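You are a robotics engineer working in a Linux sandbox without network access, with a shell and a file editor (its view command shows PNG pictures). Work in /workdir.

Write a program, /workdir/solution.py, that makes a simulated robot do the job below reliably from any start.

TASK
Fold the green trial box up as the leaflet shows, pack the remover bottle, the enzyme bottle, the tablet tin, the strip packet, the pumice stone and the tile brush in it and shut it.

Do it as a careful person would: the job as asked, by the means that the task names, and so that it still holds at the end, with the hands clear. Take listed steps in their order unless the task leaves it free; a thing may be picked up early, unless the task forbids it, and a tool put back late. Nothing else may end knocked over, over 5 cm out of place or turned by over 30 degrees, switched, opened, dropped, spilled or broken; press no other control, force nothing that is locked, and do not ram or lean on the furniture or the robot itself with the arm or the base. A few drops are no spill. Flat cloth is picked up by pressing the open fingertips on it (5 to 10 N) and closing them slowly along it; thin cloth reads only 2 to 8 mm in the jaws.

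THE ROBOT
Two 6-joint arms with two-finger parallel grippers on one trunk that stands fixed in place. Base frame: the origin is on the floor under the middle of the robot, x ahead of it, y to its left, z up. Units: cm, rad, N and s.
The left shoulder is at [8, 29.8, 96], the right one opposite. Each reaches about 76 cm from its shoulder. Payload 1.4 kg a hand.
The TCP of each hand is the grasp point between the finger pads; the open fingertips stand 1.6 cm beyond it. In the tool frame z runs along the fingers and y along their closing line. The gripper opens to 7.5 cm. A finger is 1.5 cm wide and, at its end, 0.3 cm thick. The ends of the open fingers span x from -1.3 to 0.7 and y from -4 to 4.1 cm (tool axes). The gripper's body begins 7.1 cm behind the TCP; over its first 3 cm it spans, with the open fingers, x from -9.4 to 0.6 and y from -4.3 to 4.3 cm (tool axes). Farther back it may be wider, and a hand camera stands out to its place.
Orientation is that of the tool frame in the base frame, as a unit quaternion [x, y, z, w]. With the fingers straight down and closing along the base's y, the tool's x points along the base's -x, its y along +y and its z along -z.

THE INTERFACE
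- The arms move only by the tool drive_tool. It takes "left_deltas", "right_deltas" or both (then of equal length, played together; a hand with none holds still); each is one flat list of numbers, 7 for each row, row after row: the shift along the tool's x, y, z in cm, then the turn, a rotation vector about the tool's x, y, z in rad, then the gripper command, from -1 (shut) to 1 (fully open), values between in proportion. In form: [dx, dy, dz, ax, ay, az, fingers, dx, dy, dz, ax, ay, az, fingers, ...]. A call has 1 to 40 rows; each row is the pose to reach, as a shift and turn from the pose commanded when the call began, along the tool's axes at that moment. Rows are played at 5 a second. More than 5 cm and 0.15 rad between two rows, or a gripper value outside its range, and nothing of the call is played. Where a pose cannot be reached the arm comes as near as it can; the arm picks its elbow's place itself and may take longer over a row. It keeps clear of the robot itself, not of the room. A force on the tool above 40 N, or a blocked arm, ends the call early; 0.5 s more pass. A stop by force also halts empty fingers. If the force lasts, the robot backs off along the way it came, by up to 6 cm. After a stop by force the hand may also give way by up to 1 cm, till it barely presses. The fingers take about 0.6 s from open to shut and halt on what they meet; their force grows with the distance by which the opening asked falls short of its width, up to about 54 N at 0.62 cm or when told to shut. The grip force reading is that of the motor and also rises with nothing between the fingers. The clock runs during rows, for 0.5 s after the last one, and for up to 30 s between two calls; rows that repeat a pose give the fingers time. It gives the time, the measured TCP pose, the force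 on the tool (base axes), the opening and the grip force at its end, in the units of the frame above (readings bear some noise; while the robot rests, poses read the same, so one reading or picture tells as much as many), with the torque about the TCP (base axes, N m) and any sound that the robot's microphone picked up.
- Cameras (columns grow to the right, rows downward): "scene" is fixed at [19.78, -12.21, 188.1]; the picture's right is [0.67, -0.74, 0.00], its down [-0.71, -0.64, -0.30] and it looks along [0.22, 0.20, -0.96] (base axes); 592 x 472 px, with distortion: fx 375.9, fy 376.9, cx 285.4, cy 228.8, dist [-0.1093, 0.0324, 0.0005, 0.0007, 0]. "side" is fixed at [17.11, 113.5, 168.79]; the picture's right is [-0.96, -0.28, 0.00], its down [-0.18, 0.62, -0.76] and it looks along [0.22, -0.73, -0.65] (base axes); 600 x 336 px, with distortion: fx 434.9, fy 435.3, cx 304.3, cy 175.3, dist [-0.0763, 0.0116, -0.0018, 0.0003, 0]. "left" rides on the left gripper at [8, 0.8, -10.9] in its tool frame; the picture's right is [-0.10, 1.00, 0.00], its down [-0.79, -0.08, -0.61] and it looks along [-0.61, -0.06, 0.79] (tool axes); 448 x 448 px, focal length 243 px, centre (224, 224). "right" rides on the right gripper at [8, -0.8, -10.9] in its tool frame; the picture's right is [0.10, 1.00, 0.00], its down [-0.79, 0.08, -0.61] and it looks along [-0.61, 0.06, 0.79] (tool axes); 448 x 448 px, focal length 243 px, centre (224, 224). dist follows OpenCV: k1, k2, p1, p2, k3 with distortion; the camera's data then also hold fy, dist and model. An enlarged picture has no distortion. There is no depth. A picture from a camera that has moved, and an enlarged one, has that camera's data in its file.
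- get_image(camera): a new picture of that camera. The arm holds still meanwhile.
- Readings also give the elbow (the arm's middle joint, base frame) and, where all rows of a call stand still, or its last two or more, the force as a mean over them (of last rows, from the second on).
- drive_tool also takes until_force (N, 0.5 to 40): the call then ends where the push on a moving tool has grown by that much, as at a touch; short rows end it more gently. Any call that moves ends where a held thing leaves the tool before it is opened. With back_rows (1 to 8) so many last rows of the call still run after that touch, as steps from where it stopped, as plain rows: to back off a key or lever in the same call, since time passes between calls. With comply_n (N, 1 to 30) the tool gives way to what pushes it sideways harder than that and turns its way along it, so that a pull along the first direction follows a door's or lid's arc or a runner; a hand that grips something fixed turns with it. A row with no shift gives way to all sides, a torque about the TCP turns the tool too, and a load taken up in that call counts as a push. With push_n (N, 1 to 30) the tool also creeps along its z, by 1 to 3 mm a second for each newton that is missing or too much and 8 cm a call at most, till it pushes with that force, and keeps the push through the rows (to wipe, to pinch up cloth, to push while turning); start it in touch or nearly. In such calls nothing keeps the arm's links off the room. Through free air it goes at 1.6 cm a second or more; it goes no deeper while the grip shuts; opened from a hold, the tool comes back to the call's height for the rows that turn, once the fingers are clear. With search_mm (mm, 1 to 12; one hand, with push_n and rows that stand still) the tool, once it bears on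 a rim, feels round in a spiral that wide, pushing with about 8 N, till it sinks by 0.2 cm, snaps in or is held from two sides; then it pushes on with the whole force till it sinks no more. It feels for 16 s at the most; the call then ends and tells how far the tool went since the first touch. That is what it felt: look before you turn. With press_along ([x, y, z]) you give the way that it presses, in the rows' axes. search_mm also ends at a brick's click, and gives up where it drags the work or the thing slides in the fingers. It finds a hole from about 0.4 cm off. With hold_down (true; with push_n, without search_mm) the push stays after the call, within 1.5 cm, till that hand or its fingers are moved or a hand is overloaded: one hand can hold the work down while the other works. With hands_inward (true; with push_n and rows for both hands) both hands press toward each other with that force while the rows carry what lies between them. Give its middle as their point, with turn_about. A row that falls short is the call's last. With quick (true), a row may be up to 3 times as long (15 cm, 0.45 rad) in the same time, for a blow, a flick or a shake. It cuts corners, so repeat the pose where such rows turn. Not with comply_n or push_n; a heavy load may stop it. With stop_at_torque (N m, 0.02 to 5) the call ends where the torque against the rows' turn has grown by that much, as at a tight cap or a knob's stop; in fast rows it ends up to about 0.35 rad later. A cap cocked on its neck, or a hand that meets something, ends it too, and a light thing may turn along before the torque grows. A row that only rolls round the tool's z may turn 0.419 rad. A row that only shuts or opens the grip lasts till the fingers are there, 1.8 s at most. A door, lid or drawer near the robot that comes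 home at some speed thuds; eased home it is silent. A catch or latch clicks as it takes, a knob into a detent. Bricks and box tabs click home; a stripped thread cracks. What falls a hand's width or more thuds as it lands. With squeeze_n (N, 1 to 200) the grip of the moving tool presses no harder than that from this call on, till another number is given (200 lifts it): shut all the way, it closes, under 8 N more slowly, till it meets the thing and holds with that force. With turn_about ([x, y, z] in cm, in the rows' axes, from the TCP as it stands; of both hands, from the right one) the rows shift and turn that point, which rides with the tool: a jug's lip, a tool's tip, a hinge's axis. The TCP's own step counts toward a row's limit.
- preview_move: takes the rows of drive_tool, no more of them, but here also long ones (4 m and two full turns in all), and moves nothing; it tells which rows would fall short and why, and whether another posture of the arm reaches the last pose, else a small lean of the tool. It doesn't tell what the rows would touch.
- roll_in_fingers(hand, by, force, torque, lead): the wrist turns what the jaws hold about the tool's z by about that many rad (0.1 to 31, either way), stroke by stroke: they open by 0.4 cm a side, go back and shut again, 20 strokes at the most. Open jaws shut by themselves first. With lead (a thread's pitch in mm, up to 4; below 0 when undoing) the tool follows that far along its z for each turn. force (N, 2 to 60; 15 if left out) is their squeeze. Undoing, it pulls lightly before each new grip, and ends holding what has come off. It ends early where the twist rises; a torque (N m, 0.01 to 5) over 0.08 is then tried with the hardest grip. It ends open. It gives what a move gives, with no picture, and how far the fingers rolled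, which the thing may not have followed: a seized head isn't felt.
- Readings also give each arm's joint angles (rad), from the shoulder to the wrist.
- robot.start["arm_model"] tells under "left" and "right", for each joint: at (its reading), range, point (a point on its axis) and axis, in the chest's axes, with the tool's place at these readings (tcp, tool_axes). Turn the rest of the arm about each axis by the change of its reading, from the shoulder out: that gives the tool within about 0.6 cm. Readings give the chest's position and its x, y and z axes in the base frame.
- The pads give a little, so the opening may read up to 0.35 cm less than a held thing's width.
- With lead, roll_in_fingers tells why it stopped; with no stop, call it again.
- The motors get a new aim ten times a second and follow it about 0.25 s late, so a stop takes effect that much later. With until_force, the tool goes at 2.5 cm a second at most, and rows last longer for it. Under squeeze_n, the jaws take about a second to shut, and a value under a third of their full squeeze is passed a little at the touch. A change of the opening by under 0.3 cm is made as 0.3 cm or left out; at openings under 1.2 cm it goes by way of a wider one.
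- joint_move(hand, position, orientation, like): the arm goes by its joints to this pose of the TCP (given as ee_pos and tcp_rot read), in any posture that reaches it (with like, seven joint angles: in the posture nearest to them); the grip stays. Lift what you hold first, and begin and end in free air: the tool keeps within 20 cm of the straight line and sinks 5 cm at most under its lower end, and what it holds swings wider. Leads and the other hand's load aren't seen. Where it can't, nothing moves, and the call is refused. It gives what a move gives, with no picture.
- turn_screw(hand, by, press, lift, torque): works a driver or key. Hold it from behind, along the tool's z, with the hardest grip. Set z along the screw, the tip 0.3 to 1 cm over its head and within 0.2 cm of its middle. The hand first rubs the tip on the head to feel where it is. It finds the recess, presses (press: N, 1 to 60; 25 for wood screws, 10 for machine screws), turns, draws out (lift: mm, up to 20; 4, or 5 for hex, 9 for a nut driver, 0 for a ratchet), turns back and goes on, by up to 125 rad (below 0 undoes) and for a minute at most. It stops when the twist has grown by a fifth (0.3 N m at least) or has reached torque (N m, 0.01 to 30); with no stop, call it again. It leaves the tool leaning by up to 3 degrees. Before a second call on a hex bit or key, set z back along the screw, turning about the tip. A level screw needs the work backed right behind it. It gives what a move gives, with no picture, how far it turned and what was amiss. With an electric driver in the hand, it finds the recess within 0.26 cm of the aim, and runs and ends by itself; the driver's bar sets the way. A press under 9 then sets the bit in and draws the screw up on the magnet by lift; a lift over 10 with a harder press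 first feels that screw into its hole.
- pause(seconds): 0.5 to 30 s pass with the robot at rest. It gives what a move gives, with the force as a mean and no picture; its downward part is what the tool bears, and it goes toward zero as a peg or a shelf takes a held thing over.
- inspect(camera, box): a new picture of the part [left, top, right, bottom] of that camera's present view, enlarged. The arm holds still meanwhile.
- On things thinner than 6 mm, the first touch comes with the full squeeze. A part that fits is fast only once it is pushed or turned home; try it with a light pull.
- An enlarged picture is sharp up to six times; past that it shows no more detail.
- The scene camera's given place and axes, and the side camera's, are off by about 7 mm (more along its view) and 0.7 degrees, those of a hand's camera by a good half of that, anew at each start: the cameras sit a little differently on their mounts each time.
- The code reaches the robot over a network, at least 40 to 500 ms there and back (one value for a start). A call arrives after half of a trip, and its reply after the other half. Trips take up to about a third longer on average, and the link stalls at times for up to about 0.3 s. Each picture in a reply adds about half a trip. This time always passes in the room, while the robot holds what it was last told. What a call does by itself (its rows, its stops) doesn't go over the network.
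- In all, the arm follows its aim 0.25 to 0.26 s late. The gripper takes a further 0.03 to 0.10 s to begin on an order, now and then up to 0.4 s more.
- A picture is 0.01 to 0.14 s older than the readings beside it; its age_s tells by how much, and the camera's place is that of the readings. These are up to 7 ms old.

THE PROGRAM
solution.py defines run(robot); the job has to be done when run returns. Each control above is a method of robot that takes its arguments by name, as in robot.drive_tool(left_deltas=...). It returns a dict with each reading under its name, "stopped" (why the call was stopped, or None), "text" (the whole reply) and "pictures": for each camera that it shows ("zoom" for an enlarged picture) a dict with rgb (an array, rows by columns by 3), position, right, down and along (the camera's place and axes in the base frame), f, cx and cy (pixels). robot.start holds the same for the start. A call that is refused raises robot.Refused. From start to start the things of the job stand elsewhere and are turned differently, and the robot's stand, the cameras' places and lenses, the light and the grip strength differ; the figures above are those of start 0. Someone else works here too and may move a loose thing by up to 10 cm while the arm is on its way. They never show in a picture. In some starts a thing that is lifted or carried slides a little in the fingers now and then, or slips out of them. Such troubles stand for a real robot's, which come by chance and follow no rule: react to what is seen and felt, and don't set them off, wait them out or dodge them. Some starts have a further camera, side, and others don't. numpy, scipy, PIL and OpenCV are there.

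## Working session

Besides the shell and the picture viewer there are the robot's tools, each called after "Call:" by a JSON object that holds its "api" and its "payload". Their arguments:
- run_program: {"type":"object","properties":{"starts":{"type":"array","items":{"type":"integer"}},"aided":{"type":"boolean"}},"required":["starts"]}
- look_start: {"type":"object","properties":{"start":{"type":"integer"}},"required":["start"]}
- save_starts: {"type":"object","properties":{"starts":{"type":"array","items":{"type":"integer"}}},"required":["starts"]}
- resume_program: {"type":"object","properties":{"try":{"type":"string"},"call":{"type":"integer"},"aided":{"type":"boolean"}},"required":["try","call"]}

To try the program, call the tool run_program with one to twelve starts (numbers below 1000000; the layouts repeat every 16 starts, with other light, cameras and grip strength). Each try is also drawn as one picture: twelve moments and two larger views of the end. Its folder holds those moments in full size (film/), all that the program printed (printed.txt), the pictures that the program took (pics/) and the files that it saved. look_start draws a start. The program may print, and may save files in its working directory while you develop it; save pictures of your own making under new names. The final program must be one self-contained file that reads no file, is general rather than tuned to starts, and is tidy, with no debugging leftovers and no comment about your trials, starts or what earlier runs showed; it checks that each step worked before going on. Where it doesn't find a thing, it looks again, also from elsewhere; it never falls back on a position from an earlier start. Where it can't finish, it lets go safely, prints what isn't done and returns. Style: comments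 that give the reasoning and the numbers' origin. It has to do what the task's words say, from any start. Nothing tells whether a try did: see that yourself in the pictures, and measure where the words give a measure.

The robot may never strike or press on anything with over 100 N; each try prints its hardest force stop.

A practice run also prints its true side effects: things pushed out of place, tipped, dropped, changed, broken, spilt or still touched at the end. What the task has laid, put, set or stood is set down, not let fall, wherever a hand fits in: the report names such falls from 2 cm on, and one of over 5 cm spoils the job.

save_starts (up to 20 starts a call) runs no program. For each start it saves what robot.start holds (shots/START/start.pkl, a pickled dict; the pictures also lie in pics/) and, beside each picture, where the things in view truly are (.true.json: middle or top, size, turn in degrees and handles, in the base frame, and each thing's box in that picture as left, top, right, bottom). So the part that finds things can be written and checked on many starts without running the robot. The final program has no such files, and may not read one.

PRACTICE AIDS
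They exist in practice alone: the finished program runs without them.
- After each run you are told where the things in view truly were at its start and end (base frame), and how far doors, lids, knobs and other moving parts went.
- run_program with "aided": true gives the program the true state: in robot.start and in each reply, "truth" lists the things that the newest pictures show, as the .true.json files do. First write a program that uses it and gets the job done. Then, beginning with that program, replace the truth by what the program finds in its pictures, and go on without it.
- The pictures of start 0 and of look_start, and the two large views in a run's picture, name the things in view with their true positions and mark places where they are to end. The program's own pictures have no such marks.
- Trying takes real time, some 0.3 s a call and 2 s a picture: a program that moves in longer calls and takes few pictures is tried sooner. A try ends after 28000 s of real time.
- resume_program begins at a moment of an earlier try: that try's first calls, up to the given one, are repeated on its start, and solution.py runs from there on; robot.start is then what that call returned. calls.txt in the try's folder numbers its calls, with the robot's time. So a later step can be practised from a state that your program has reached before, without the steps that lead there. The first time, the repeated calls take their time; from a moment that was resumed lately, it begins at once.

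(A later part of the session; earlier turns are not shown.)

```bash
cd /workdir && cat rig.py
```

```text
from vis import *

NO_FORCE = np.zeros(6)
PARK = np.array([-0.8, 0.1, 1.6, 1.3, 1.57, 0.0])


Body = namedtuple("Body", "centres aimed radii slack")
Choice = namedtuple("Choice", "result score margin swept")
NO_CHOICE = Choice(None, -99, -99, None)
ARM_GAP = 1.2
BALL = np.array([5.5 * unit(d) for d in product((-1, 0, 1), repeat=3) if any(d)])


def mutual_gap(a, b):
    return (np.minimum(cdist(a.centres, b.centres), cdist(a.aimed, b.aimed)) - a.radii[:, None] - b.radii).min()


class Hand(Arm):
    def __init__(self, name, start):
        super().__init__(start["arm_model"][name], np.array(start["chest position"]))
        self.name = name
        self.side = 1 if name == "left" else -1
        self.lag_middle = np.array([0, -2, -3, 1, 0, 0]) / 1000
        self.lag_half = np.array([5.5, 27, 16, 11, 13, 13]) / 1000
        self.backlash = np.array([3, 1, 0.5, 1, 2, 1.5]) / 1000
        self.way = np.zeros(6)
        self.q = np.array(start[name + "_joint angles"])[JOINTS]
        self.goal, self.sent = self.q.copy(), self.q.copy()
        self.opening = self.width = start[name + "_width"]
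        self.force, self.felt = NO_FORCE, np.zeros(3)
        self.set_error(np.zeros(18))
        eye, axes = pose_of(start["pictures"][name])
        R = Rotation.from_quat(start[name + "_tcp_rot"]).as_matrix()
        self.mount = R.T @ (eye - start[name + "_ee_pos"]), R.T @ axes
        self.load, self.astray = None, False

    def set_error(self, x):
        self.error = np.array(x)
        self.base_turn, self.camera_turn = rotmat(x[6:9]), rotmat(x[15:18])
        self.base_shift = self.points[0] - self.base_turn @ self.points[0] + x[9:12]

    def true_chain(self, q):
        p, R, points, axes = self.chain(q + self.error[:6])
        B = self.base_turn
        return B @ p + self.base_shift, B @ R, points @ B.T + self.base_shift, axes @ B.T

    def pose(self, q):
        return self.true_chain(q)[:2]

    def ik(self, p, R):
        q = self.inverse(self.base_turn.T @ (p - self.base_shift), self.base_turn.T @ R)
        return None if q is None else q - self.error[:6]

    def links_now(self):
        return self.q - self.way * self.backlash

    def now(self):
        return self.pose(self.links_now())

    def camera(self, q):
        p, R = self.pose(q)
        return p + R @ (self.mount[0] + self.error[12:15]), R @ self.mount[1] @ self.camera_turn

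    def push(self, q, load):
        """How far the joints' aims must lie beyond q for the tool to exert this force (N) and moment about the TCP (N cm)."""
        if not load.any():
            return 0.0
        p, _, points, axes = self.true_chain(q)
        return (cross(axes, p - points) @ load[:3] + axes @ load[3:]) / 100 / STIFFNESS

    def hardness(self, q):
        """Upright stiffness at the TCP (N/cm): the higher, the more the joints' friction upsets a light touch."""
        p, _, points, axes = self.true_chain(q)
        J = cross(axes, p - points).T
        return np.linalg.inv(J / (100 * STIFFNESS) @ J.T)[2, 2]

    def body(self, q, width, force=NO_FORCE):
        """The arm's spheres where they truly are, and where the controller takes its aim to be."""
        aim = q + self.push(q, force)
        (centres, radii), (aimed, _) = spheres(self.true_chain(q), width), spheres(self.chain(aim), width)
        stops = min(np.minimum(a - self.limits[:, 0], self.limits[:, 1] - a).min() for a in (q, aim)) - 0.03
        return Body(centres, aimed, radii, min(20 * stops, plate_gap(aimed, radii) - 0.9, plate_gap(centres, radii) + 0.3))

    def body_now(self):
        return self.body(self.goal, self.opening, self.force)

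    def solids(self, whole=True):
        """Convex solids that enclose the fingers and the rest of the hand, and those for the links."""
        p, R, points, _ = self.true_chain(self.links_now())
        half = self.width / 2
        finger = np.array([(x, half + y, z) for xs, ys, z in (((-1.2, 1), (-0.3, 0.6), 1.9), ((-6.5, 1), (-0.3, 2.2), -3), ((-9, 1), (-0.3, 3), -7)) for x in xs for y in ys])
        parts = [finger, finger * [1, -1, 1], list(product((-9.8, 1.2), (-7, 7), (-5, -9)))]
        if whole:
            parts += [list(product((-8.6, 0), (-4.2, 4.2), (-9, -20))), list(product((0, 11), (-2.2, 2.2), (-8.5, -14)))]
        return [np.array(part) @ R.T + p for part in parts] + [np.vstack([a + BALL, b + BALL]) for a, b in zip(points[:4], points[1:5]) if whole]


class Frame:
    """Axes that lie on the table."""

    def __init__(self, x=0.0, y=0.0, yaw=0.0):
        self.place(x, y, yaw)

    def place(self, x, y, yaw):
        self.p, self.yaw, self.R = np.array([x, y, TABLE]), yaw, turn(UP, yaw)

    def at(self, *place):
        return self.p + self.R @ np.array(place, float)

    def local(self, points):
        return (points - self.p) @ self.R


def apart(a, b):
    """How far (cm) two places of the box lie apart at its walls."""
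    return np.linalg.norm(a.p - b.p) + 15 * abs(wrap(a.yaw - b.yaw))


def panel_cloud(outline, spacing=0.9):
    polygon = np.array(outline, np.float32)
    lo, hi = polygon.min(0), polygon.max(0)
    grid = [(u, v) for u in np.linspace(lo[0], hi[0], int((hi[0] - lo[0]) / spacing) + 2)
            for v in np.linspace(lo[1], hi[1], int((hi[1] - lo[1]) / spacing) + 2)]
    return np.array([(u, v, 0) for u, v in grid if cv2.pointPolygonTest(polygon, (float(u), float(v)), True) > -0.2])


PANEL_CLOUDS = {name: panel_cloud(panel[3]) for name, panel in PANELS.items()}


class Box(Frame):
    def __init__(self, x, y, yaw, angles={}):
        super().__init__(x, y, yaw)
        self.angles = dict(angles)

    def seen_from(self, view):
        return view.R.T @ self.R, view.R.T @ (self.p - view.p)

    def plates(self):
        """The panels' corners in the box frame."""
        return [corners @ R.T + t for corners, (R, t) in zip(CORNERS, panel_poses(self.angles).values())]

    def cloud(self, names=PANELS):
        poses = panel_poses(self.angles)
        return np.vstack([PANEL_CLOUDS[n] @ poses[n][0].T + poses[n][1] for n in names]) @ self.R.T + self.p


class To:
    """A waypoint: where a point of the tool is to be, the tool's orientation, its opening and the force it exerts."""

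    def __init__(self, hand, place, R, point, width, force, rows):
        self.hand, self.place, self.R, self.point = hand, place, R, point
        self.width, self.force, self.rows = width, np.r_[force, cross(R @ point, force)], rows

    def joints(self):
        return self.hand.ik(self.place - self.R @ self.point, self.R)


def leaning(azimuth, tilt, spin):
    """Tool orientation with the hand leaning tilt degrees toward azimuth; spin 0 puts the camera on that side too."""
    return turn(UP, rad(azimuth)) @ turn(V, rad(tilt)) @ turn(UP, rad(spin)) @ frame(-UP, -V)


def tip_corners(width):
    return np.array([(x, s * (width / 2 + t), TIP) for x in (-0.85, 0.65) for t in (0, 0.3) for s in (1, -1)])


def lowest(R, width):
    """The fingertip's corner that is nearest the table, in the tool frame."""
    C = tip_corners(width)
    return C[np.argmin(C @ R[2])]


class Finger:
    """A point of a hand, steered in a frame on the table."""

    def __init__(self, hand, frame, R, width=0.0, point=None):
        self.hand, self.frame, self.R, self.width = hand, frame, R, width
        self.point = lowest(R, width) if point is None else np.array(point, float)
        self.level, self.trim = 0.0, np.zeros(3)

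    def to(self, place, force=(0, 0, 0), rows=1, R=None, width=None, point=None):
        F = self.frame
        return To(self.hand, F.at(*(place + self.trim)) + self.level * UP, F.R @ (self.R if R is None else R),
                  self.point if point is None else np.array(point, float), self.width if width is None else width,
                  F.R @ np.array(force, float), rows)

    def where(self, point=None):
        p, R = self.hand.now()
        return self.frame.local(p + R @ (self.point if point is None else point)) - self.level * UP


class Cloud:
    def __init__(self, *parts):
        self.tree = cKDTree(np.vstack([*parts, [0, 0, -1000]]))

    def gap(self, centres, radii):
        return (self.tree.query(centres, distance_upper_bound=12)[0] - radii).min()


def subdivided(rows):
    """The rows with others put between them, so that no step passes the drive's limits of 5 cm and 0.15 rad."""
    fine = {hand: [(hand.sent, hand.opening, hand.goal, hand.way, hand.force)] for hand in rows}
    for step in zip(*rows.values()):
        parts = 1
        for hand, row in zip(rows, step):
            (p0, R0), (p1, R1) = hand.chain(fine[hand][-1][0])[:2], hand.chain(row[0])[:2]
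            parts = max(parts, int(max(np.linalg.norm(p1 - p0) / 4.6, np.linalg.norm(rotvec(R0.T @ R1)) / 0.14)) + 1)
        for hand, row in zip(rows, step):
            last = fine[hand][-1]
            fine[hand] += [tuple(a + (b - a) * i / parts for a, b in zip(last, row)) for i in range(1, parts + 1)]
    return {hand: r[1:] for hand, r in fine.items()}


class Rig:
    def __init__(self, robot):
        self.robot = robot
        self.hands = {h: Hand(h, robot.start) for h in HANDS}
        self.left, self.right = self.hands["left"], self.hands["right"]
        self.left.other, self.right.other = self.right, self.left
        self.fixed = {c: View(p) for c, p in robot.start["pictures"].items() if c not in HANDS}
        self.box, self.holder, self.edge, self.clicks = None, None, None, 0
        self.obstacles, self.items, self.wood = {}, {}, {}

    def read(self, reply):
        self.reply = reply
        self.clicks += str(reply.get("heard")).count("click")
        for h, hand in self.hands.items():
            hand.q = np.array(reply[h + "_joint angles"])[JOINTS]
            hand.width = reply[h + "_width"]
            hand.felt = np.array(reply.get(h + "_mean force", reply[h + "_wrist_force"]))

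    def pause(self, seconds):
        self.read(self.robot.pause(seconds=seconds))

    def play(self, paths, rest=2, dither=0, period=1, **options):
        """paths: hand -> rows of (joint angles, opening, force)."""
        count = max(map(len, paths.values())) + rest
        rows = {}
        for hand, path in paths.items():
            last, way, rows[hand] = hand.links_now(), hand.way, []
            for k, (q, width, force) in enumerate(path + [path[-1]] * (count - len(path))):
                way = np.clip(way + (q - last) / 0.002, -1, 1)
                shake = dither * (-1) ** (k // period) * (k < count - 1) * np.array([1, 1, -1, 1, 1, 1])
                sent = q + hand.lag_middle + (shake if dither else way) * hand.lag_half + way * hand.backlash + hand.push(q, force)
                rows[hand].append((np.clip(sent, hand.limits[:, 0] + 0.005, hand.limits[:, 1] - 0.005), width, q, way, force))
                last = q
        while rows[hand]:
            rows = self.send(subdivided(rows), options)

    def send(self, rows, options):
        """Play as many of the rows as one call takes; returns those that are left."""
        deltas = {}
        for hand, r in rows.items():
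            p0, R0 = hand.chain(hand.sent)[:2]
            flat = []
            for row in r[:40]:
                p, R = hand.chain(row[0])[:2]
                flat += [*(R0.T @ (p - p0)), *rotvec(R0.T @ R), np.clip(row[1] / 3.75 - 1, -1, 1)]
            deltas[hand.name + "_deltas"] = [float(x) for x in flat]
        reply = self.robot.drive_tool(**deltas, **options)
        self.read(reply)
        stopped, row = reply["stopped"], re.search(r"row (\d+)", reply["stopped"] or "")
        played = int(row[1]) if row else 40
        for hand, r in rows.items():
            hand.sent, hand.opening, hand.goal, hand.way, hand.force = r[:played][-1]
            if stopped:
                hand.sent, hand.goal, hand.force, hand.astray = hand.q.copy(), hand.q.copy(), NO_FORCE, True
        short = [f"{k}: {v}" for k, v in reply.items() if "out of reach" in k]
        if stopped or short:
            log("STOP", stopped, short, [(h.name, h.felt, round(mutual_gap(h.body_now(), h.other.body_now()), 1), round(h.body_now().slack, 1)) for h in self.hands.values()])
            # Card that gives way between the fingers is taken for a thing that has dropped out of them.
            if stopped and ("left the tool" not in stopped or any(hand.load is not None for hand in rows)):
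                raise Trouble(stopped)
            for hand in rows:
                hand.astray |= any(line.startswith(hand.name) for line in short)
            if any(float(cm) > 1.5 for line in short for cm in re.findall(r"short by ([\d.]+) cm", line)):
                raise Trouble("a pose was out of reach")
        return {hand: r[played:] for hand, r in rows.items()}

    def line(self, hand, waypoints, speed):
        (p, R), width, force, point, rows = hand.pose(hand.goal), hand.opening, hand.force, waypoints[0].point, []
        place = p + R @ point
        for w in waypoints:
            spin = rotvec(R.T @ w.R)
            n = max(w.rows, int(np.ceil(max(np.linalg.norm(w.place - place), 12 * np.linalg.norm(spin)) / (speed / 5) - 1e-6)))
            for t in np.arange(1, n + 1) / n:
                r = R @ rotmat(t * spin)
                q = hand.ik(place + t * (w.place - place) - r @ (point + t * (w.point - point)), r)
                if q is None or (q < hand.limits[:, 0] - 0.05).any() or (q > hand.limits[:, 1] + 0.05).any():
                    raise Trouble(f"the {hand.name} arm can't reach {np.round(w.place, 1)}")
                rows.append((q, width + t * (w.width - width), force + t * (w.force - force)))
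            place, R, width, force, point = w.place, w.R, w.width, w.force, w.point
        return rows

    def move(self, *waypoints, speed=8.0, **options):
        """Straight lines through the waypoints of one or both hands; speed in cm/s."""
        ways = {}
        for w in waypoints:
            ways.setdefault(w.hand, []).append(w)
        self.play({hand: self.line(hand, w, speed) for hand, w in ways.items()}, **options)

    def swing(self, routes, width):
        """Move in joint space through free air; routes: hand -> joint angles to pass through."""
        paths = {}
        for hand, stops in routes.items():
            path, last = paths.setdefault(hand, []), hand.goal
            for q in stops:
                n = int(np.max(np.abs(q - last) / [.09, .09, .1, .13, .13, .135])) + 1
                steps = np.arange(1, n + 1) / n
                if q is stops[-1]:
                    steps = 1 - (1 - np.arange(1, n + 4) / (n + 3)) ** 1.5
                path += [(last + t * (q - last), width, NO_FORCE) for t in steps]
                last = q
        self.play(paths, rest=2)

    def surroundings(self):
        return Cloud(*self.obstacles.values(), *([self.box.cloud()] if self.box else []))

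    def travel(self, hand, q, width=None):
        """Swing to q by the first of several routes that keeps clear of everything."""
        width = hand.opening if width is None else width
        wide = max(width, hand.opening)
        cloud, other = self.surroundings(), hand.other.body_now()

        def gaps(q):
            centres, _, radii, slack = body = hand.body(q, wide)
            if hand.load is not None:
                p, R = hand.pose(q)
                centres, radii = np.vstack([centres, hand.load @ R.T + p]), np.r_[radii, [1.0] * len(hand.load)]
            return np.array([cloud.gap(centres, radii), (centres[:, 2] - radii).min() - TABLE, mutual_gap(body, other) - 1, slack + 1.5])

        ends = [(end, np.minimum(gaps(end) - 0.3, 2.0)) for end in (hand.goal, q)]

        def shortfall(stops, enough):
            worst = 0.0
            for a, b in zip([hand.goal] + stops, stops):
                for t in np.linspace(0, 1, int(np.abs(b - a).max() / 0.05) + 2)[1:]:
                    at = a + t * (b - a)
                    need = np.minimum(*(least + 5 * np.abs(at - end).max() for end, least in ends))
                    worst = max(worst, (np.minimum(need, 2.0) - gaps(at)).max())
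                    if worst > enough:
                        return worst
            return worst

        def lifted(q, height, back):
            p, R = hand.pose(q)
            above = hand.ik(p + height * UP - back * R[:, 2], R)
            return [] if above is None else [np.clip(above, hand.limits[:, 0] + 0.06, hand.limits[:, 1] - 0.06)]

        def routes():
            yield []
            rng = np.random.default_rng(0)
            high = (hand.goal + q) / 2 * [1, 0, 0, 0, 0.5, 1] + [0, 0.05, 1.5, 1.0, 0.785, 0]
            for middle in [[], [high]] + [[high + rng.normal(0, [.4, .2, .3, .4, .3, .3])] for _ in range(25)]:
                for height, back in ((3, 3), (8, 0), (2, 8), (15, 0)):
                    yield lifted(hand.goal, height, back) + middle + lifted(q, height, back)

        best = 1e9, None
        for via in routes():
            best = min(best, (shortfall(via + [q], best[0]), via + [q]), key=lambda b: b[0])
            if best[0] <= 0:
                break
        log("   travel", hand.name, q, "vias", len(best[1]) - 1, "short", round(best[0], 1))
        if best[0] > 2.0:
            raise Trouble(f"the {hand.name} arm has no free way")
        self.swing({hand: best[1]}, width)
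        if hand.astray and hand.body_now().slack > 1:
            self.realign(hand)

    def realign(self, hand):
        """Rows count from the commanded pose, which a stop leaves unknown: a joint move sets it anew."""
        p, R = hand.chain(hand.sent)[:2]
        self.read(self.robot.joint_move(hand=hand.name, position=p.tolist(), orientation=Rotation.from_matrix(R).as_quat().tolist(),
                                        like=np.insert(hand.sent, 2, 0).tolist()))
        log("realign", 1000 * (hand.q - hand.goal))
        hand.astray = False

    def go(self, waypoint):
        q = waypoint.joints()
        if q is None or waypoint.hand.body(q, waypoint.width).slack < -1:
            raise Trouble(f"the {waypoint.hand.name} arm can't reach {np.round(waypoint.place, 1)}")
        other = waypoint.hand.other
        if not (self.holder and self.holder.hand is other) and mutual_gap(waypoint.hand.body(q, waypoint.width), other.body_now()) < 6:
            self.park(other)
        self.travel(waypoint.hand, q, waypoint.width)

    def park(self, hand):
        if np.abs(hand.goal - PARK).max() > 0.05:
            self.travel(hand, PARK)

    def back_off(self):
        """After trouble: stop pushing, let go of the card, and draw both hands back along their fingers."""
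        hands = sorted(self.hands.values(), key=lambda hand: bool(self.holder) and self.holder.hand is hand)
        self.holder = None
        for hand in hands:
            (p, R), hand.goal, hand.load = hand.now(), hand.links_now(), None
            here = To(hand, p, R, np.zeros(3), max(hand.opening, min(hand.width + 2, 7.5)), np.zeros(3), 4)
            for way in (UP - 6 * R[:, 2], 6 * UP, 2 * UP - 2 * R[:, 2]) if np.abs(hand.goal - PARK).max() > 0.2 else ():
                with suppress(Trouble):
                    self.move(here, To(hand, p + way, R, np.zeros(3), here.width, np.zeros(3), 1), squeeze_n=200)
                    break
        for hand in hands + hands[:1]:
            with suppress(Trouble):
                self.park(hand)

    def station(self, x, y, yaw, angles={}):
        """A place for the box, given relative to where the arms really stand."""
        shift = (self.left.error[9:11] + self.right.error[9:11]) / 2
        return Box(*(shift + [x, y]), rad(yaw), angles)

    def look(self, camera, box=None):
        reply = self.robot.get_image(camera=camera) if box is None else self.robot.inspect(camera=camera, box=[int(b) for b in box])
        self.clicks += str(reply.get("heard")).count("click")
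        view = View(next(iter(reply["pictures"].values())), self.wood.get(camera, WOOD))
        view.camera = camera
        if camera in HANDS:
            view.q = self.hands[camera].links_now()
            view.p, view.R = self.hands[camera].camera(view.q)
        else:
            view.p, view.R = self.fixed[camera].p, self.fixed[camera].R
        view.hide([np.array(list(product(*zip(*PLATE)))), *(solid for hand in self.hands.values() for solid in hand.solids(hand.name != camera))])
        return view

    def zoom(self, camera, points, margin=10):
        whole = self.fixed[camera]
        px = whole.project(points)
        return self.look(camera, [*np.clip(px.min(0) - margin, 0, whole.size - 60), *np.clip(px.max(0) + margin, 60, whole.size)])


class Site:
    """What a step's hands have to keep clear of: the walls may be touched by the fingers only."""

    def __init__(self, obstacles, walls=(), other=None):
        self.obstacles, self.walls, self.other = Cloud(*obstacles), Cloud(*walls), other

    def rate(self, cost, result, waypoints):
        """The least room (cm) that these waypoints leave to stops, plate, table and obstacles, and what that is worth."""
        least, bodies = 9.0, []
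        for w in waypoints:
            q = w.joints()
            if q is None:
                return NO_CHOICE
            centres, _, radii, slack = body = w.hand.body(q, w.width, w.force)
            least = min(least, slack, (centres[8:, 2] - radii[8:]).min() - TABLE - 0.3)
            if least > -1.5:
                least = min(least, self.obstacles.gap(centres, radii) - 0.5, self.walls.gap(centres[8:], radii[8:]),
                            mutual_gap(body, self.other) - ARM_GAP if self.other else 9)
            if least <= -1.5:
                return NO_CHOICE
            bodies.append(body)
        swept = Body(*(np.concatenate(part) for part in list(zip(*bodies))[:3]), least)
        return Choice(result, worth(least) - cost, least, swept)

    def rank(self, options):
        """options: (cost, result, waypoints)."""
        return sorted((c for c in (self.rate(*o) for o in options) if c.result is not None), key=lambda c: -c.score)

    def choose(self, options):
        best = NO_CHOICE
        for option in sorted(options, key=lambda o: o[0]):
            if -option[0] <= best.score:
                break
            best = max(best, self.rate(*option), key=lambda c: c.score)
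        return best


def chosen(choice, what):
    log("PLAN", what, round(choice.score, 1), round(choice.margin, 1))
    if choice.result is None:
        raise Trouble(f"the hands find no room to {what}")
    return choice.result


def worth(margin):
    return -2 * max(1.5 - margin, 0) - 8 * max(-margin, 0)


def pair(firsts, seconds, cost=lambda a, b: 0):
    """The best two choices, one of each ranked list, that keep clear of each other."""
    best = NO_CHOICE
    for a in firsts:
        for b in seconds:
            if a.score + b.score <= best.score:
                break
            score = a.score + b.score - cost(a.result, b.result)
            if score > best.score:
                gap = mutual_gap(a.swept, b.swept) - ARM_GAP
                if gap > -1 and score + worth(gap) > best.score:
                    best = Choice((a.result, b.result), score + worth(gap), min(a.margin, b.margin, gap), None)
    return best
```

```bash
cd /workdir && cat vis.py
```

```text
from core import *

CARD = 0.25


def mirrored(points):
    return [(-u, v) for u, v in points[::-1]]


def symmetric(half):
    return half + mirrored(half)


def _panels():
    P = {"base": (None, (0, -9.25), (1, 0), symmetric([(10.15, -9.15), (10.15, 9.15)])),
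         "front": ("base", (0, -9.15), (-1, 0), symmetric([(10.2, -14.4), (10.2, -9.15)])),
         "top": ("front", (0, -14.48), (-1, 0), symmetric([(9.72, -15.17), (9.75, -14.4)])),
         "inner": ("top", (0, -15.17), (-1, 0), symmetric([(3.7, -20.29), (3.95, -20.59), (7.1, -20.59), (7.35, -20.29), (9.42, -20.29), (9.72, -15.17)])),
         "back": ("base", (0, 9.15), (1, 0), symmetric([(10.1, 9.15), (10.1, 14.4)])),
         "lid": ("back", (0, 14.45), (1, 0), symmetric([(9.68, 14.4), (9.68, 31.72)])),
         "flap": ("lid", (0, 31.74), (1, 0), symmetric([(9.08, 31.72), (7.89, 36.12)]))}
    side = [(10.15, -8.75), (15.3, -8.75), (15.3, 8.75), (10.15, 8.75)]
    ear = [(10.45, 8.75), (15.1, 8.75), (15.1, 12.75), (14.13, 14.65), (10.45, 14.65)]
    wing = [(9.68, 15.1), (10.5, 15.28), (11.38, 15.83), (12.3, 16.83), (13.18, 18.15), (14.06, 20.0),
            (14.06, 29.26), (9.68, 31.06)]
    for name, s in (("far", 1), ("near", -1)):
        flip = (lambda points: points) if s > 0 else mirrored
        P[name] = ("base", (s * 10.15, 0), (0, -s), flip(side))
        P[name + " back ear"] = (name, (0, 8.8), (1, 0), flip(ear))
        P[name + " front ear"] = (name, (0, -8.8), (-1, 0), flip([(u, -v) for u, v in ear[::-1]]))
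        P[name + " wing"] = ("lid", (s * 9.69, 0), (0, -s), flip(wing))
    return P


PANELS = _panels()


def panel_poses(angles):
    """Each panel's (R, t) from the flat blank's mid-plane to the box frame; angles in degrees."""
    poses = {}
    for name, (parent, pivot, axis, _) in PANELS.items():
        R, t = poses[parent] if parent else (np.eye(3), np.array([0, 0, CARD / 2]))
        a = angles.get(name, 0.0)
        if a:
            r, c = turn((*axis, 0), np.radians(a)), np.array([*pivot, 0.0])
            R, t = R @ r, t + R @ (c - r @ c)
        poses[name] = R, t
    return poses


def _rim(spacing=0.8):
    names, points, tangents = [], [], []
    for k, (_, _, _, corners) in enumerate(PANELS.values()):
        corners = np.array(corners, float)
        for a, b in zip(corners, np.roll(corners, -1, 0)):
            n = max(1, int(round(np.linalg.norm(b - a) / spacing)))
            for t in (np.arange(n) + 0.5) / n:
                names.append(k), points.append([*(a + t * (b - a)), 0]), tangents.append([*unit(b - a), 0])
    return np.array(names), np.array(points), np.array(tangents)


RIM_PANEL, RIM_POINT, RIM_TANGENT = _rim()
CORNERS = [np.array([(u, v, 0) for u, v in panel[3]]) for panel in PANELS.values()]


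def folded(poses, flat, panel):
    """Points of the flat blank, each on its panel (by number), in the box frame."""
    turns, shifts = (np.array(part)[panel] for part in zip(*poses.values()))
    return np.einsum("nij,nj->ni", turns, flat) + shifts


WOOD = np.array([-0.10, -0.35])
CARD_TINT = np.array([0.47, 0.42])


def pose_of(pic):
    return np.array(pic["position"], float), Rotation.from_matrix(np.column_stack([pic["right"], pic["down"], pic["along"]])).as_matrix()


class View:
    def __init__(self, pic, wood=WOOD):
        self.p, self.R = pose_of(pic)
        self.f = np.array([pic["f"], pic.get("fy", pic["f"])], float)
        self.c = np.array([pic["cx"], pic["cy"]], float) - 0.5
        self.dist = pic.get("dist")
        self.rgb = cv2.GaussianBlur(pic["rgb"].astype(np.float32), (0, 0), 0.8)
        self.size = np.array(self.rgb.shape[1::-1])
        logs = np.log(self.rgb + 6)
        logs[..., 0] = np.where(self.rgb[..., 0] > 248, np.maximum(logs[..., 0], logs[..., 1] - wood[0]), logs[..., 0])
        self.tint = (logs[..., 1:] - logs[..., :1] - wood).astype(np.float32)
        self.tint[self.rgb.min(2) > 245] = 0.09, 0.26
        green, blue, light = self.tint[..., 0], self.tint[..., 1], self.rgb.mean(2)
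        card, table = (green > 0.35) & (blue < green + 0.3), np.hypot(green, blue) < 0.12
        dark = max(1.15 * np.percentile(light[card], 75) if card.sum() > 2000 else 0, 0.72 * np.median(light[table]) if table.sum() > 2000 else 0)
        self.tint[(light < min(dark, 170)) & (np.abs(green - 0.09) < 0.11) & (np.abs(blue - 0.33) < 0.2)] = np.nan
        self.nearest = None
        self.card = np.where(blue < green + 0.3, np.clip((green - 0.27) / 0.08, -1, 1), np.nan)

    def lens(self, C):
        """Pixels of points given in the camera's frame."""
        xy = C[..., :2] / np.maximum(C[..., 2:], 0.01)
        if self.dist is not None:
            k1, k2, p1, p2, _ = self.dist
            x, y = xy[..., 0], xy[..., 1]
            r = np.minimum(x * x + y * y, 2.0)
            f = 1 + k1 * r + k2 * r * r
            xy = np.stack([x * f + 2 * p1 * x * y + p2 * (r + 2 * x * x), y * f + p1 * (r + 2 * y * y) + 2 * p2 * x * y], -1)
        return np.clip(xy * self.f + self.c, -3e4, 3e4)

    def project(self, X):
        return self.lens((np.asarray(X, float) - self.p) @ self.R)

    def holds(self, px):
        return ((px >= 0) & (px <= self.size - 1)).all(-1)

    def mask(self, polygons, scale=1.0):
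        """The pixels that these convex polygons, given in the camera's frame, cover."""
        mask = np.zeros(np.round(self.size[::-1] * scale).astype(int), np.uint8)
        for C in polygons:
            ahead = C[:, 2] > 1
            if not ahead.all():
                step, cut = np.roll(C, -1, 0) - C, ahead != np.roll(ahead, -1)
                C = np.vstack([C[ahead], C[cut] + step[cut] * (1 - C[cut, 2:]) / step[cut, 2:]])
            if len(C):
                px = (self.lens(C) + 0.5) * scale - 0.5
                cv2.fillConvexPoly(mask, cv2.convexHull(np.round(px * 8).astype(np.int32)), 1, shift=3)
        return mask

    def hide(self, solids):
        """Blank out what lies behind these convex solids."""
        mask = self.mask([(corners - self.p) @ self.R for corners in solids]) > 0
        self.tint[mask] = self.card[mask] = np.nan


def sample(image, px):
    px = px.astype(np.float32)
    return cv2.remap(image, px[..., 0], px[..., 1], cv2.INTER_LINEAR, borderMode=cv2.BORDER_CONSTANT, borderValue=[np.nan] * 4)


def silhouette(view, R, t, poses, scale=1.0):
    """Mask of the box whose frame lies at (R, t) in the camera's frame."""
    return view.mask([(corners @ turned.T + shift) @ R.T + t for corners, (turned, shift) in zip(CORNERS, poses.values())], scale)


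Outline = namedtuple("Outline", "flat panel px normal scale")


def part_of(line, keep):
    return Outline(*(part[keep] for part in line))


def rim(view, R, t, poses):
    """The rims of the panels' faces that are turned to the camera, with their outward normals in the picture."""
    def place(flat):
        return folded(poses, flat, RIM_PANEL) @ R.T + t

    middle = place(RIM_POINT)
    flat = RIM_POINT - CARD / 2 * UP * np.sign(((place(RIM_POINT + UP) - middle) * middle).sum(1))[:, None]
    C = place(flat)
    px, scale = view.lens(C), np.maximum(view.f[0] / np.maximum(C[:, 2], 1), 7)
    along, inward = (view.lens(place(flat + 0.1 * d)) - px for d in (RIM_TANGENT, cross(UP[None], RIM_TANGENT)))
    normal = along[:, ::-1] * [1, -1] / (np.linalg.norm(along, axis=1)[:, None] + 1e-9)
    normal *= np.where((inward * normal).sum(1) > 0, -1, 1)[:, None]
    return part_of(Outline(flat, RIM_PANEL, px, normal, scale), (C[:, 2] > 3) & view.holds(px))


def outline(view, R, t, poses):
    """The parts of the rims where the green faces should end against the background."""
    line = rim(view, R, t, poses)
    return part_of(line, (across(silhouette(view, R, t, poses).astype(np.float32), line, (0.25, 0.7)) == 0).all(1))


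def across(image, line, offsets):
    """Samples of an image at these offsets (cm) along each normal of an outline."""
    if not len(line.px):
        return np.zeros((0, len(offsets)))
    return sample(image, line.px[:, None] + np.asarray(offsets)[None, :, None] * (line.scale[:, None] * line.normal)[:, None])


def find_edges(view, line, span):
    """How far (cm) along each normal the card really ends (nan: not seen)."""
    s = np.arange(-span - 0.8, span + 0.8, 0.05)
    sums = np.cumsum(np.nan_to_num(across(view.card, line, s)), 1)
    k = np.arange(14, len(s) - 14)
    inside, outside = (sums[:, k - 3] - sums[:, k - 13]) / 10, (sums[:, k + 12] - sums[:, k + 2]) / 10
    step = (inside > 0.55) * (outside < -0.55) * (inside - outside + (2 * sums[:, k] - sums[:, k - 4] - sums[:, k + 4]) / 4)
    best = k[(step * np.exp(-0.1 * (s[k] / span) ** 2)).argmax(1)]
    green = across(view.tint[..., 0], line, s)[np.arange(len(best))[:, None], best[:, None] + np.arange(-9, 10)]
    high, low = green[:, :3].mean(1)[:, None], green[:, -3:].mean(1)[:, None]
    rise = np.clip((green[:, 3:-3] - low) / np.maximum(high - low, 0.1) - 0.5, -0.5, 0.5)
    return np.where(step.max(1) > 0, s[best] + 0.05 * rise.sum(1), np.nan)


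Fit = namedtuple("Fit", "x spread count share shares")


def align(views, state, start, spread, spans, guess=None):
    """Fit parameters so that the box's outline lies on the edges seen; state(x) gives (R, t, panel poses) for each view."""
    x = np.array(start if guess is None else guess, float)
    for span in spans:
        marks = []
        for view, s in zip(views, state(x)):
            line = outline(view, *s)
            off = find_edges(view, line, span)
            line = part_of(line, np.isfinite(off))
            marks.append((view, line, line.px + (off[np.isfinite(off)] * line.scale)[:, None] * line.normal))

        def miss(x):
            return np.concatenate([((view.lens(folded(poses, line.flat, line.panel) @ R.T + t) - goal) * line.normal).sum(1) / line.scale
                                   for (view, line, goal), (R, t, poses) in zip(marks, state(x))])

        trust = np.concatenate([np.full(len(goal), min(1, 25 / (len(goal) + 1)) / 0.25 ** 2) for _, _, goal in marks])
        r, last = miss(x), x
        J = np.stack([(miss(x + 1e-4 * e) - r) / 1e-4 for e in np.eye(len(x))], 1)
        for _ in range(3):
            w = trust / (1 + ((r + J @ (x - last)) / (span / 3)) ** 2)
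            H = J.T @ (J * w[:, None]) + np.diag(spread ** -2.0)
            x = last - np.linalg.solve(H, J.T @ (w * r) + (last - start) / spread ** 2)
    agree = []
    for view, s in zip(views, state(x)):
        card = across(view.card, outline(view, *s), (-0.6, -0.35, 0.35, 0.6))
        card = card[np.isfinite(card).all(1)]
        agree.append((card[:, :2].max(1) > 0) & (card[:, 2:].min(1) < 0))
    count = sum(map(len, agree))
    return Fit(x, np.sqrt(np.diag(np.linalg.inv(H))), count, sum(a.sum() for a in agree) / max(count, 1), [a.sum() / max(len(a), 1) for a in agree])


def cast(solids, eye, half, cell):
    """Plan of what these convex solids hide of the plane z = 0 from an eye."""
    mask = np.zeros((2 * half + 1, 2 * half + 1), np.uint8)
    for points in solids:
        cells = (eye + (points - eye) * eye[2] / (eye[2] - points[:, 2:]))[:, 1::-1] / cell + half
        cv2.fillConvexPoly(mask, cv2.convexHull(np.round(cells * 8).astype(np.int32)), 1, shift=3)
    return mask


def search(view, own, mark, solids, origin, axes, reach, yaws, cell, border, allowed=None):
    """Best (score, shift, yaw) for solids that stand on a plane: they should show their own colours, and a border round them not.

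    own and mark are maps of the picture (nan: hidden); the mean of mark over the solids has to reach 1.
    """
    half = int((1.2 * max(np.linalg.norm(points, axis=1).max() for points in solids) + border) / cell) + 1
    steps = np.arange(-half - int(reach / cell), half + int(reach / cell) + 1) * cell
    shifts = np.dstack(np.meshgrid(steps, steps, [0], indexing="ij"))
    plan = sample(np.dstack([own, mark, own * 0 + 1]).astype(np.float32), view.project(origin + shifts @ axes.T))
    plan, shifts = np.nan_to_num(plan), shifts[half:-half, half:-half]
    allowed = 1 if allowed is None else allowed(origin + shifts @ axes.T)
    disc, best = cv2.getStructuringElement(cv2.MORPH_ELLIPSE, (2 * round(border / cell) + 1,) * 2), (0, np.zeros(3), 0)
    for yaw in yaws:
        body = cast([points @ turn(UP, yaw).T for points in solids], (view.p - origin) @ axes, half, cell)
        inner, outer = (cv2.filter2D(plan, -1, part / np.float32(part.sum()))[half:-half, half:-half] for part in (body, cv2.dilate(body, disc) - body))
        seen, seen_round = np.maximum(inner[..., 2], 0.6), np.maximum(outer[..., 2], 0.5)
        score = (inner[..., 0] / seen - 1 + (outer[..., 2] - outer[..., 0]) / seen_round) * np.minimum(inner[..., 1] / seen, 1) * allowed
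        if score.max() > best[0]:
            best = score.max(), shifts[score > score.max() - 0.004].mean(0) if reach < 3 else shifts.reshape(-1, 3)[score.argmax()], yaw
    return best
```

```bash
cd /workdir && cat calib.py && cat things.py
```

```text
from rig import *

ERROR_PRIOR = np.r_[[0.04] * 6, 0.008, 0.02, 0.008, 1.5, 0.8, 0.8, [0.4] * 3, [0.006] * 3]
MOUNT_PRIOR = np.r_[[0.6] * 3, [0.009] * 3]
EYE, SIGHT = np.array([8, 0, -10.9]), unit([-0.27, 0, 0.96])
PLAN = np.dstack(np.meshgrid(np.arange(0, 90, 0.5), np.arange(-60, 60, 0.5), [TABLE], indexing="ij"))


def locate(box, views, reach, turns):
    """Move the box to where its shape fits the green in one of these views best; returns how well (1 at best)."""
    score, shift, yaw = max((search(view, (view.card + 1) / 2, view.card * 0 + 1, box.plates(), box.p, box.R, reach, np.radians(turns), 0.5, 2) for view in views),
                            key=lambda found: found[0])
    box.place(*box.at(*shift)[:2], wrap(box.yaw + yaw))
    return score


def refine(box, views, free, spans):
    """Fit the box's place and the free fold angles; the other folds may have crept by a few degrees."""
    names = [name for name in PANELS if name in free or box.angles.get(name)]

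    def state(x):
        p, R, poses = np.r_[x[:2], TABLE], turn(UP, x[2]), panel_poses(dict(zip(names, np.degrees(x[3:]))))
        return [(view.R.T @ R, view.R.T @ (p - view.p), poses) for view in views]
    fit = align(views, state, np.r_[box.p[:2], box.yaw, [rad(box.angles.get(name, 0)) for name in names]],
                np.r_[1, 1, 0.05, [rad(6 if name in free else 2.5) for name in names]], spans)
    box.place(*fit.x[:3])
    box.angles.update({name: angle for name, angle in zip(names, np.degrees(fit.x[3:])) if name in free})
    return fit


def scan(box, views, name):
    """Try a fold at all its angles. Each is scored by the green (cm2) that the box then covers and by the brown cut edge (cm) under the panel's rim."""
    angles, number, expected = np.arange(-30.0 if "ear" in name else 0.0, 126, 3), list(PANELS).index(name), box.angles.get(name, 0)
    scores = -np.abs(angles - expected) / 60
    for view in views:
        card = cv2.resize(np.nan_to_num(view.card), None, fx=0.5, fy=0.5, interpolation=cv2.INTER_AREA)
        area = (2 * np.linalg.norm(box.cloud([name]).mean(0) - view.p) / view.f[0]) ** 2
        for k, angle in enumerate(angles):
            state = *box.seen_from(view), panel_poses({**box.angles, name: angle})
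            line = rim(view, *state)
            green = across(view.tint[..., 0], part_of(line, line.panel == number), np.arange(-0.6, 0.9, 0.1))
            ridge = np.nan_to_num(np.minimum(green[:, :-8], green[:, 8:]) - green[:, 4:-4]).max(1, initial=0)
            scores[k] += area * (card * silhouette(view, *state, 0.5)).sum() + np.clip(ridge / 0.2 - 0.3, 0, 1).sum()
    box.angles[name] = angles[scores.argmax()]
    return scores.max() - scores[np.abs(angles - box.angles[name]) > 20].max()


def sees_box(hand, box):
    eye, axes = hand.camera(hand.links_now())
    C = (box.cloud() - eye) @ axes
    return np.mean((np.abs(C[:, 0]) < 0.9 * C[:, 2]) & (np.abs(C[:, 1] + 0.35 * C[:, 2]) < 0.55 * C[:, 2])) > 0.12


def free_hands(rig):
    return [hand for hand in rig.hands.values() if not (rig.holder and rig.holder.hand is hand)]


def vantage(rig, hands, place, way, distance):
    """Bring a hand's camera to where it sees this place from that distance, looking as nearly as possible along way."""
    def options():
        for hand, azimuth, tilt, spin in product(hands, range(0, 360, 45), (5, 20, 35, 50), range(-135, 181, 45)):
            R = leaning(azimuth, tilt, spin)
            pose = To(hand, place, R, EYE + distance * SIGHT, hand.opening, np.zeros(3), 1)
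            yield 4 * np.linalg.norm(R @ SIGHT - unit(way)), pose, [pose]
    padded = [cloud + 1.5 * UP for cloud in (*rig.obstacles.values(), rig.box.cloud())]
    pose = Site(padded, other=rig.holder and rig.holder.hand.body_now()).choose(options()).result
    if pose:
        rig.go(pose)
        return rig.look(pose.hand.name)


def observe(rig, *free):
    """Find where the box is now and how far these folds stand; look again from elsewhere while that stays unclear."""
    box, angles = rig.box, dict(rig.box.angles)
    place = *box.p[:2], box.yaw
    views = [rig.zoom("scene", box.cloud(), 20)] + [rig.look(hand.name) for hand in free_hands(rig) if sees_box(hand, box)]
    for attempt in range(4):
        if attempt == 1:
            views += [rig.zoom("side", box.cloud(), 20)] if "side" in rig.fixed else []
        elif attempt == 2:
            views += filter(None, [vantage(rig, free_hands(rig), box.cloud(free or PANELS).mean(0), -UP, 30)])
        elif attempt == 3:
            for hand in free_hands(rig):
                rig.park(hand)
            views = [rig.zoom(camera, box.cloud(), 50) for camera in rig.fixed]
        box.place(*place)
        box.angles = dict(angles)
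        if refine(box, views, (), (2, 1.2)).share < 0.55:
            box.place(*place)
            locate(box, [view for view in views if view.camera in rig.fixed], 12, range(-36, 37, 3))
            refine(box, views, (), (2, 1.2))
        sure = [scan(box, views, name) for name in free]
        fit = refine(box, views, free, (1.2, 0.7, 0.5))
        log("  observe", attempt, [view.camera for view in views], fit.count, np.array(fit.shares), fit.spread[:2], np.array(sure), box.p[:2] - place[:2], round(np.degrees(box.yaw - place[2]), 1))
        if fit.share > 0.7 - 0.03 * attempt and fit.count > 50 and fit.spread[:2].max() < 0.2 and (attempt > 1 or min(sure, default=9) > 2):
            peek("observed", views, free)
            return apart(box, Frame(*place))
    peek("observed", views, free)
    raise Trouble("the box can't be made out")


def check_place(rig):
    """Look once more before a hand goes to work: the plan holds only while the box is about where it was."""
    if observe(rig) > 2.5:
        raise Trouble("the box has been moved")


def find_room(view, box):
    """The leaflet, as a cloud of points, and the table's near edge."""
    tint = sample(view.tint, view.project(PLAN))
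    green, blue = tint[..., 0], tint[..., 1]
    wood, paper = (np.abs(green) < 0.07) & (np.abs(blue + 0.04) < 0.15), (blue > 0.15) & (green < 0.22)
    x, y = PLAN[..., 0], PLAN[..., 1]
    plan, feet = (1.0 * paper - wood).astype(np.float32), []
    for yaw in np.radians(range(-20, 21, 2)):
        u, v = np.moveaxis((PLAN[:41, :121] - PLAN[20, 60]) @ turn(UP, yaw), -1, 0)[:2]
        sheet = (u > 0) & (u < 4) & (np.abs(v) < 20)
        pattern = sheet / sheet.sum() - ((u > -3) & (u < 0) & (np.abs(v) < 26) | (u > 0) & (u < 3) & (np.abs(np.abs(v) - 25) < 2)) / 720
        score = cv2.filter2D(plan, -1, pattern.astype(np.float32)) * (x > box.p[0] + 12) * (np.abs(y) < 30)
        feet.append((score.max(), x.flat[score.argmax()], y.flat[score.argmax()], yaw))
    score, *foot = max(feet)
    foot = Frame(*foot)
    width, length = (a.ravel() for a in np.meshgrid(np.arange(-22, 23.0), np.arange(0, 32.0)))
    leaflet = np.column_stack([length * np.sin(rad(32)), width, length * np.cos(rad(32))]) @ foot.R.T + foot.p
    share = np.cumsum((wood | (green > 0.35)).mean(1))
    rows = np.arange(16, 72)
    return score, leaflet, x[rows[np.argmax(share[rows + 6] - 2 * share[rows] + share[rows - 6])], 0]


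def card_cast(views):
    """The table's colour in a camera, which has a cast of its own, from that of the card."""
    return WOOD + np.median(np.concatenate([view.tint[view.card > 0.9] for view in views]), 0) - CARD_TINT


def find_blank(rig):
    """Find the flat blank, and correct the fixed cameras' places so that they agree on it."""
    box = Box(42, 0, 0)
    if locate(box, [rig.look(camera) for camera in rig.fixed], 24, range(-180, 180, 3)) < 0.5:
        raise Trouble("the blank isn't to be seen")
    views, poses = [rig.zoom(camera, box.cloud(), 15) for camera in rig.fixed], panel_poses({})
    for view in views:
        view.card[silhouette(view, *box.seen_from(view), poses) == 0] = np.nan
        if np.sum(view.card > 0.9) > 2000:
            rig.wood[view.camera] = card_cast([view])
    views = [rig.zoom(camera, box.cloud(), 15) for camera in rig.fixed]

    def cameras(x):
        return [(view.p + error[:3], view.R @ rotmat(error[3:])) for view, error in zip(views, x[3:].reshape(-1, 6))]

    def state(x):
        return [(R.T @ turn(UP, x[2]), R.T @ (np.r_[x[:2], TABLE] - p), poses) for p, R in cameras(x)]
    fit = align(views, state, np.r_[box.p[:2], box.yaw, np.zeros(6 * len(views))], np.r_[3, 3, 0.1, np.tile(MOUNT_PRIOR, len(views))], (4, 4, 2.5, 1.5, 0.8, 0.5))
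    log("blank", fit.x[:2], np.degrees(fit.x[2]).round(1), fit.count, np.array(fit.shares))
    if fit.share < 0.6:
        raise Trouble("the blank's outline can't be made out")
    for view, (p, R) in zip(views, cameras(fit.x)):
        rig.fixed[view.camera].p, rig.fixed[view.camera].R = p, R
    rig.box = Box(*fit.x[:3])


def survey_poses(rig, hand, count):
    """Postures from which the hand's camera sees the blank, as unlike each other as can be."""
    box, rng, options = rig.box, np.random.default_rng(1), []
    site = Site([*rig.obstacles.values(), box.cloud()], other=hand.other.body_now())
    for _ in range(3000):
        p = box.at(rng.uniform(-14, 14), rng.uniform(-15, 15) + 6 * hand.side, rng.uniform(9, 18))
        spin = rng.uniform(0, 2 * np.pi)
        R = frame([rng.uniform(-0.4, 0.7), rng.uniform(-0.7, 0.7), -1], [np.cos(spin), np.sin(spin), 0])
        eye, sight = p + R @ EYE, R @ SIGHT
        if sight[2] < -0.5 and np.linalg.norm(eye + sight * (TABLE - eye[2]) / sight[2] - box.at(0, 5, 0)) < 16:
            pose = To(hand, p, R, np.zeros(3), 7.5, np.zeros(3), 1)
            if site.rate(0, pose, [pose]).margin > 3 and pose.joints()[2] > 0.7:
                options.append(pose.joints())
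        if len(options) == 50:
            break
    poses = [min(options, key=lambda q: np.abs(q - [0.6, 0.4, 1.8, 0.8, 1.57, 0]).sum())]
    while len(poses) < count:
        poses.append(max(options, key=lambda q: min(np.linalg.norm((q - c) * [2, 2, 2, 1.5, 2, 0.7]) for c in poses)))
    return poses


def calibrate(hand, shots, box, spans):
    poses = panel_poses(box.angles)

    def state(x):
        hand.set_error(x)
        return [(R.T @ box.R, R.T @ (box.p - p), poses) for p, R in (hand.camera(view.q) for view in shots)]
    fit = align(shots, state, np.zeros(18), ERROR_PRIOR, spans, hand.error)
    hand.set_error(fit.x)
    return fit


def survey(rig, hand):
    """Fit the arm's errors to pictures of the blank that its camera takes from a dozen postures."""
    for _ in range(3):
        hand.set_error(np.zeros(18))
        rig.wood.pop(hand.name, None)
        poses, shots = survey_poses(rig, hand, 12), []
        while poses:
            rig.travel(hand, poses.pop(int(np.argmin([np.abs(q - hand.goal).max() for q in poses]))), 7.5)
            shots.append(rig.look(hand.name))
            calibrate(hand, shots, rig.box, (4, 4, 3, 2, 1, 0.6) if len(shots) < 4 else (2.5, 1.2, 0.6))
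        fit = calibrate(hand, shots, rig.box, (0.6, 0.4))
        rig.wood[hand.name] = card_cast(shots)
        log("CAL", hand.name, round(fit.share, 2), np.array(fit.shares), hand.error * np.r_[[1000] * 9, [1] * 6, [1000] * 3])
        rig.park(hand)
        if observe(rig) < 0.7 and fit.share > 0.8:
            return
    raise Trouble(f"the {hand.name} arm's camera doesn't agree with the blank")


def get_bearings(rig):
    rig.swing({hand: [np.r_[hand.goal[0], PARK[1:]], PARK] for hand in rig.hands.values()}, 7.5)
    find_blank(rig)
    rooms = [find_room(rig.look(camera), rig.box) for camera in rig.fixed]
    _, rig.obstacles["leaflet"], rig.edge = max(rooms, key=lambda room: room[0])
    log("room", [(round(room[0], 2), room[1][22, :2], room[2]) for room in rooms])
from calib import *

TINTS = dict(wood=(0, 0), shade=(-0.04, -0.22), cut=(-0.12, -0.45), card=CARD_TINT, pale=(0.09, 0.28), green=(0.85, 0.66),
             yellow=(-0.16, -1.2), orange=(-0.28, -0.8), red=(-0.85, -0.5), rust=(-0.27, -0.15), purple=(-0.42, 0.36), blue=(0.75, 1.3))


def brick(u0, u1, width, z0, z1):
    return np.array(list(product((u0, u1), (-width / 2, width / 2), (z0, z1))))


def block(size):
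    return np.stack(np.meshgrid(*(np.linspace(-a / 2, a / 2, int(a) + 2) for a in size)), -1).reshape(-1, 3) + size[2] / 2 * UP


BOTTLE = [brick(-4.4, 2.6, 4.0, 0.1, 2.2), brick(2.6, 4.4, 1.7, 0.4, 1.9)]
TIN = [np.array([(2.55 * np.cos(a), 2.55 * np.sin(a), z) for a in np.radians(range(0, 360, 20)) for z in (0, 2.3)])]
Kind = namedtuple("Kind", "name size solids colours mark spot across")
KINDS = [Kind("remover bottle", (9.0, 4.2, 2.3), BOTTLE, "pale green card yellow orange", ("yellow orange", 0.03), (-5.9, -2.6), U),
         Kind("enzyme bottle", (9.0, 4.2, 2.3), BOTTLE, "orange yellow red rust purple pale cut", ("orange yellow cut", 0.15), (-0.45, -2.6), U),
         Kind("tablet tin", (5.2, 5.2, 2.3), TIN, "pale green card", ("green card", 0.12), (5.5, -4.5), U),
         Kind("strip packet", (8.5, 3.4, 2.0), [brick(-4.2, 4.2, 3.3, 0, 2.0)], "purple red rust orange yellow pale", ("purple", 0.35), (-4.3, 5.0), V),
         Kind("pumice stone", (6.5, 3.4, 2.2), [brick(-3.15, 3.15, 3.2, 0.1, 2.1)], "pale", ("pale", 0.8), (5.6, 1.1), V),
         Kind("tile brush", (7.2, 2.8, 2.3), [brick(-3.5, 3.5, 2.7, 0.9, 2.3)], "blue green", ("blue", 0.5), (5.0, 5.4), V)]


def colour_map(view, colours):
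    """1 where the nearest of the known tints is one of these, else 0; nan where the view is hidden."""
    if view.nearest is None:
        view.nearest = np.argmin([np.square(view.tint - np.float32(tint)).sum(2) for tint in TINTS.values()], 0)
    return np.isin(view.nearest, [list(TINTS).index(colour) for colour in colours]) + 0 * view.tint[..., 0]


def spot_item(view, kind, near, reach, most=180, allowed=None, on_card=False):
    """The best (score, frame) for this thing within reach (cm) and most (degrees) of a frame, which need not lie on the table."""
    own = colour_map(view, [colour for colour in kind.colours.split() if not (on_card and colour in ("card", "cut"))])
    mark, middle = colour_map(view, kind.mark[0].split()) / kind.mark[1], kind.size[2] / 2 * UP
    found, turns = copy(near), 0 if kind.solids is TIN else 1
    for reach, yaws, cell in ((reach, np.arange(-most, most + 1, 10), 0.5), (1.2, np.arange(-10, 11, 2.5), 0.2), (0.4, np.arange(-3, 4, 1.0), 0.1)):
        score, shift, yaw = search(view, own, mark, [points - middle for points in kind.solids], found.at(*middle), found.R, reach,
                                   np.unique(turns * np.radians(yaws)), cell, 0.6 if on_card else 1.0, allowed)
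        found.p, found.R, found.yaw = found.at(*shift), found.R @ turn(UP, yaw), found.yaw + yaw
    return score, found


def look_round(rig):
    """Views of the table, one after the other: its halves through the fixed cameras, then from the hands."""
    for camera, side in product(rig.fixed, (1, -1)):
        yield rig.zoom(camera, np.array(list(product((rig.edge, 78), (-5 * side, 65 * side), [TABLE]))), 0)
    for x, y in product((30, 55), (45, 22, -22, -45)):
        yield from filter(None, [vantage(rig, free_hands(rig), np.array([x, y, TABLE]), -UP, 36)])


def find_items(rig, kinds):
    """Find these things anywhere on the table."""
    missing = list(kinds)
    for kind in kinds:
        rig.items.pop(kind.name, None)
        rig.obstacles.pop(kind.name, None)

    def vacant(points):
        taken = Cloud(*(cloud * [1, 1, 0] for cloud in rig.obstacles.values()))
        return (points[..., 0] > rig.edge) & (taken.tree.query(points * [1, 1, 0], distance_upper_bound=2)[0] > 1)

    for view in look_round(rig):
        view.hide([rig.obstacles["leaflet"], *(plate @ rig.box.R.T + rig.box.p for plate in rig.box.plates())])
        middle = view.p + view.R[:, 2] * (TABLE - view.p[2]) / view.R[2, 2] if view.camera in HANDS else np.array([48, 0])
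        for kind in missing[:]:
            score, item = spot_item(view, kind, Frame(*middle[:2]), 35 if view.camera in HANDS else 68, allowed=vacant)
            log("  seen", view.camera, kind.name, round(score, 2), item.p[:2], round(np.degrees(item.yaw)))
            if score > 0.66:
                note_item(rig, kind, item)
                missing.remove(kind)
        if not missing:
            return
    raise Trouble(f"the {missing[0].name} isn't to be found")


def note_item(rig, kind, item):
    rig.items[kind.name], rig.obstacles[kind.name] = item, block(kind.size) @ item.R.T + item.p
```

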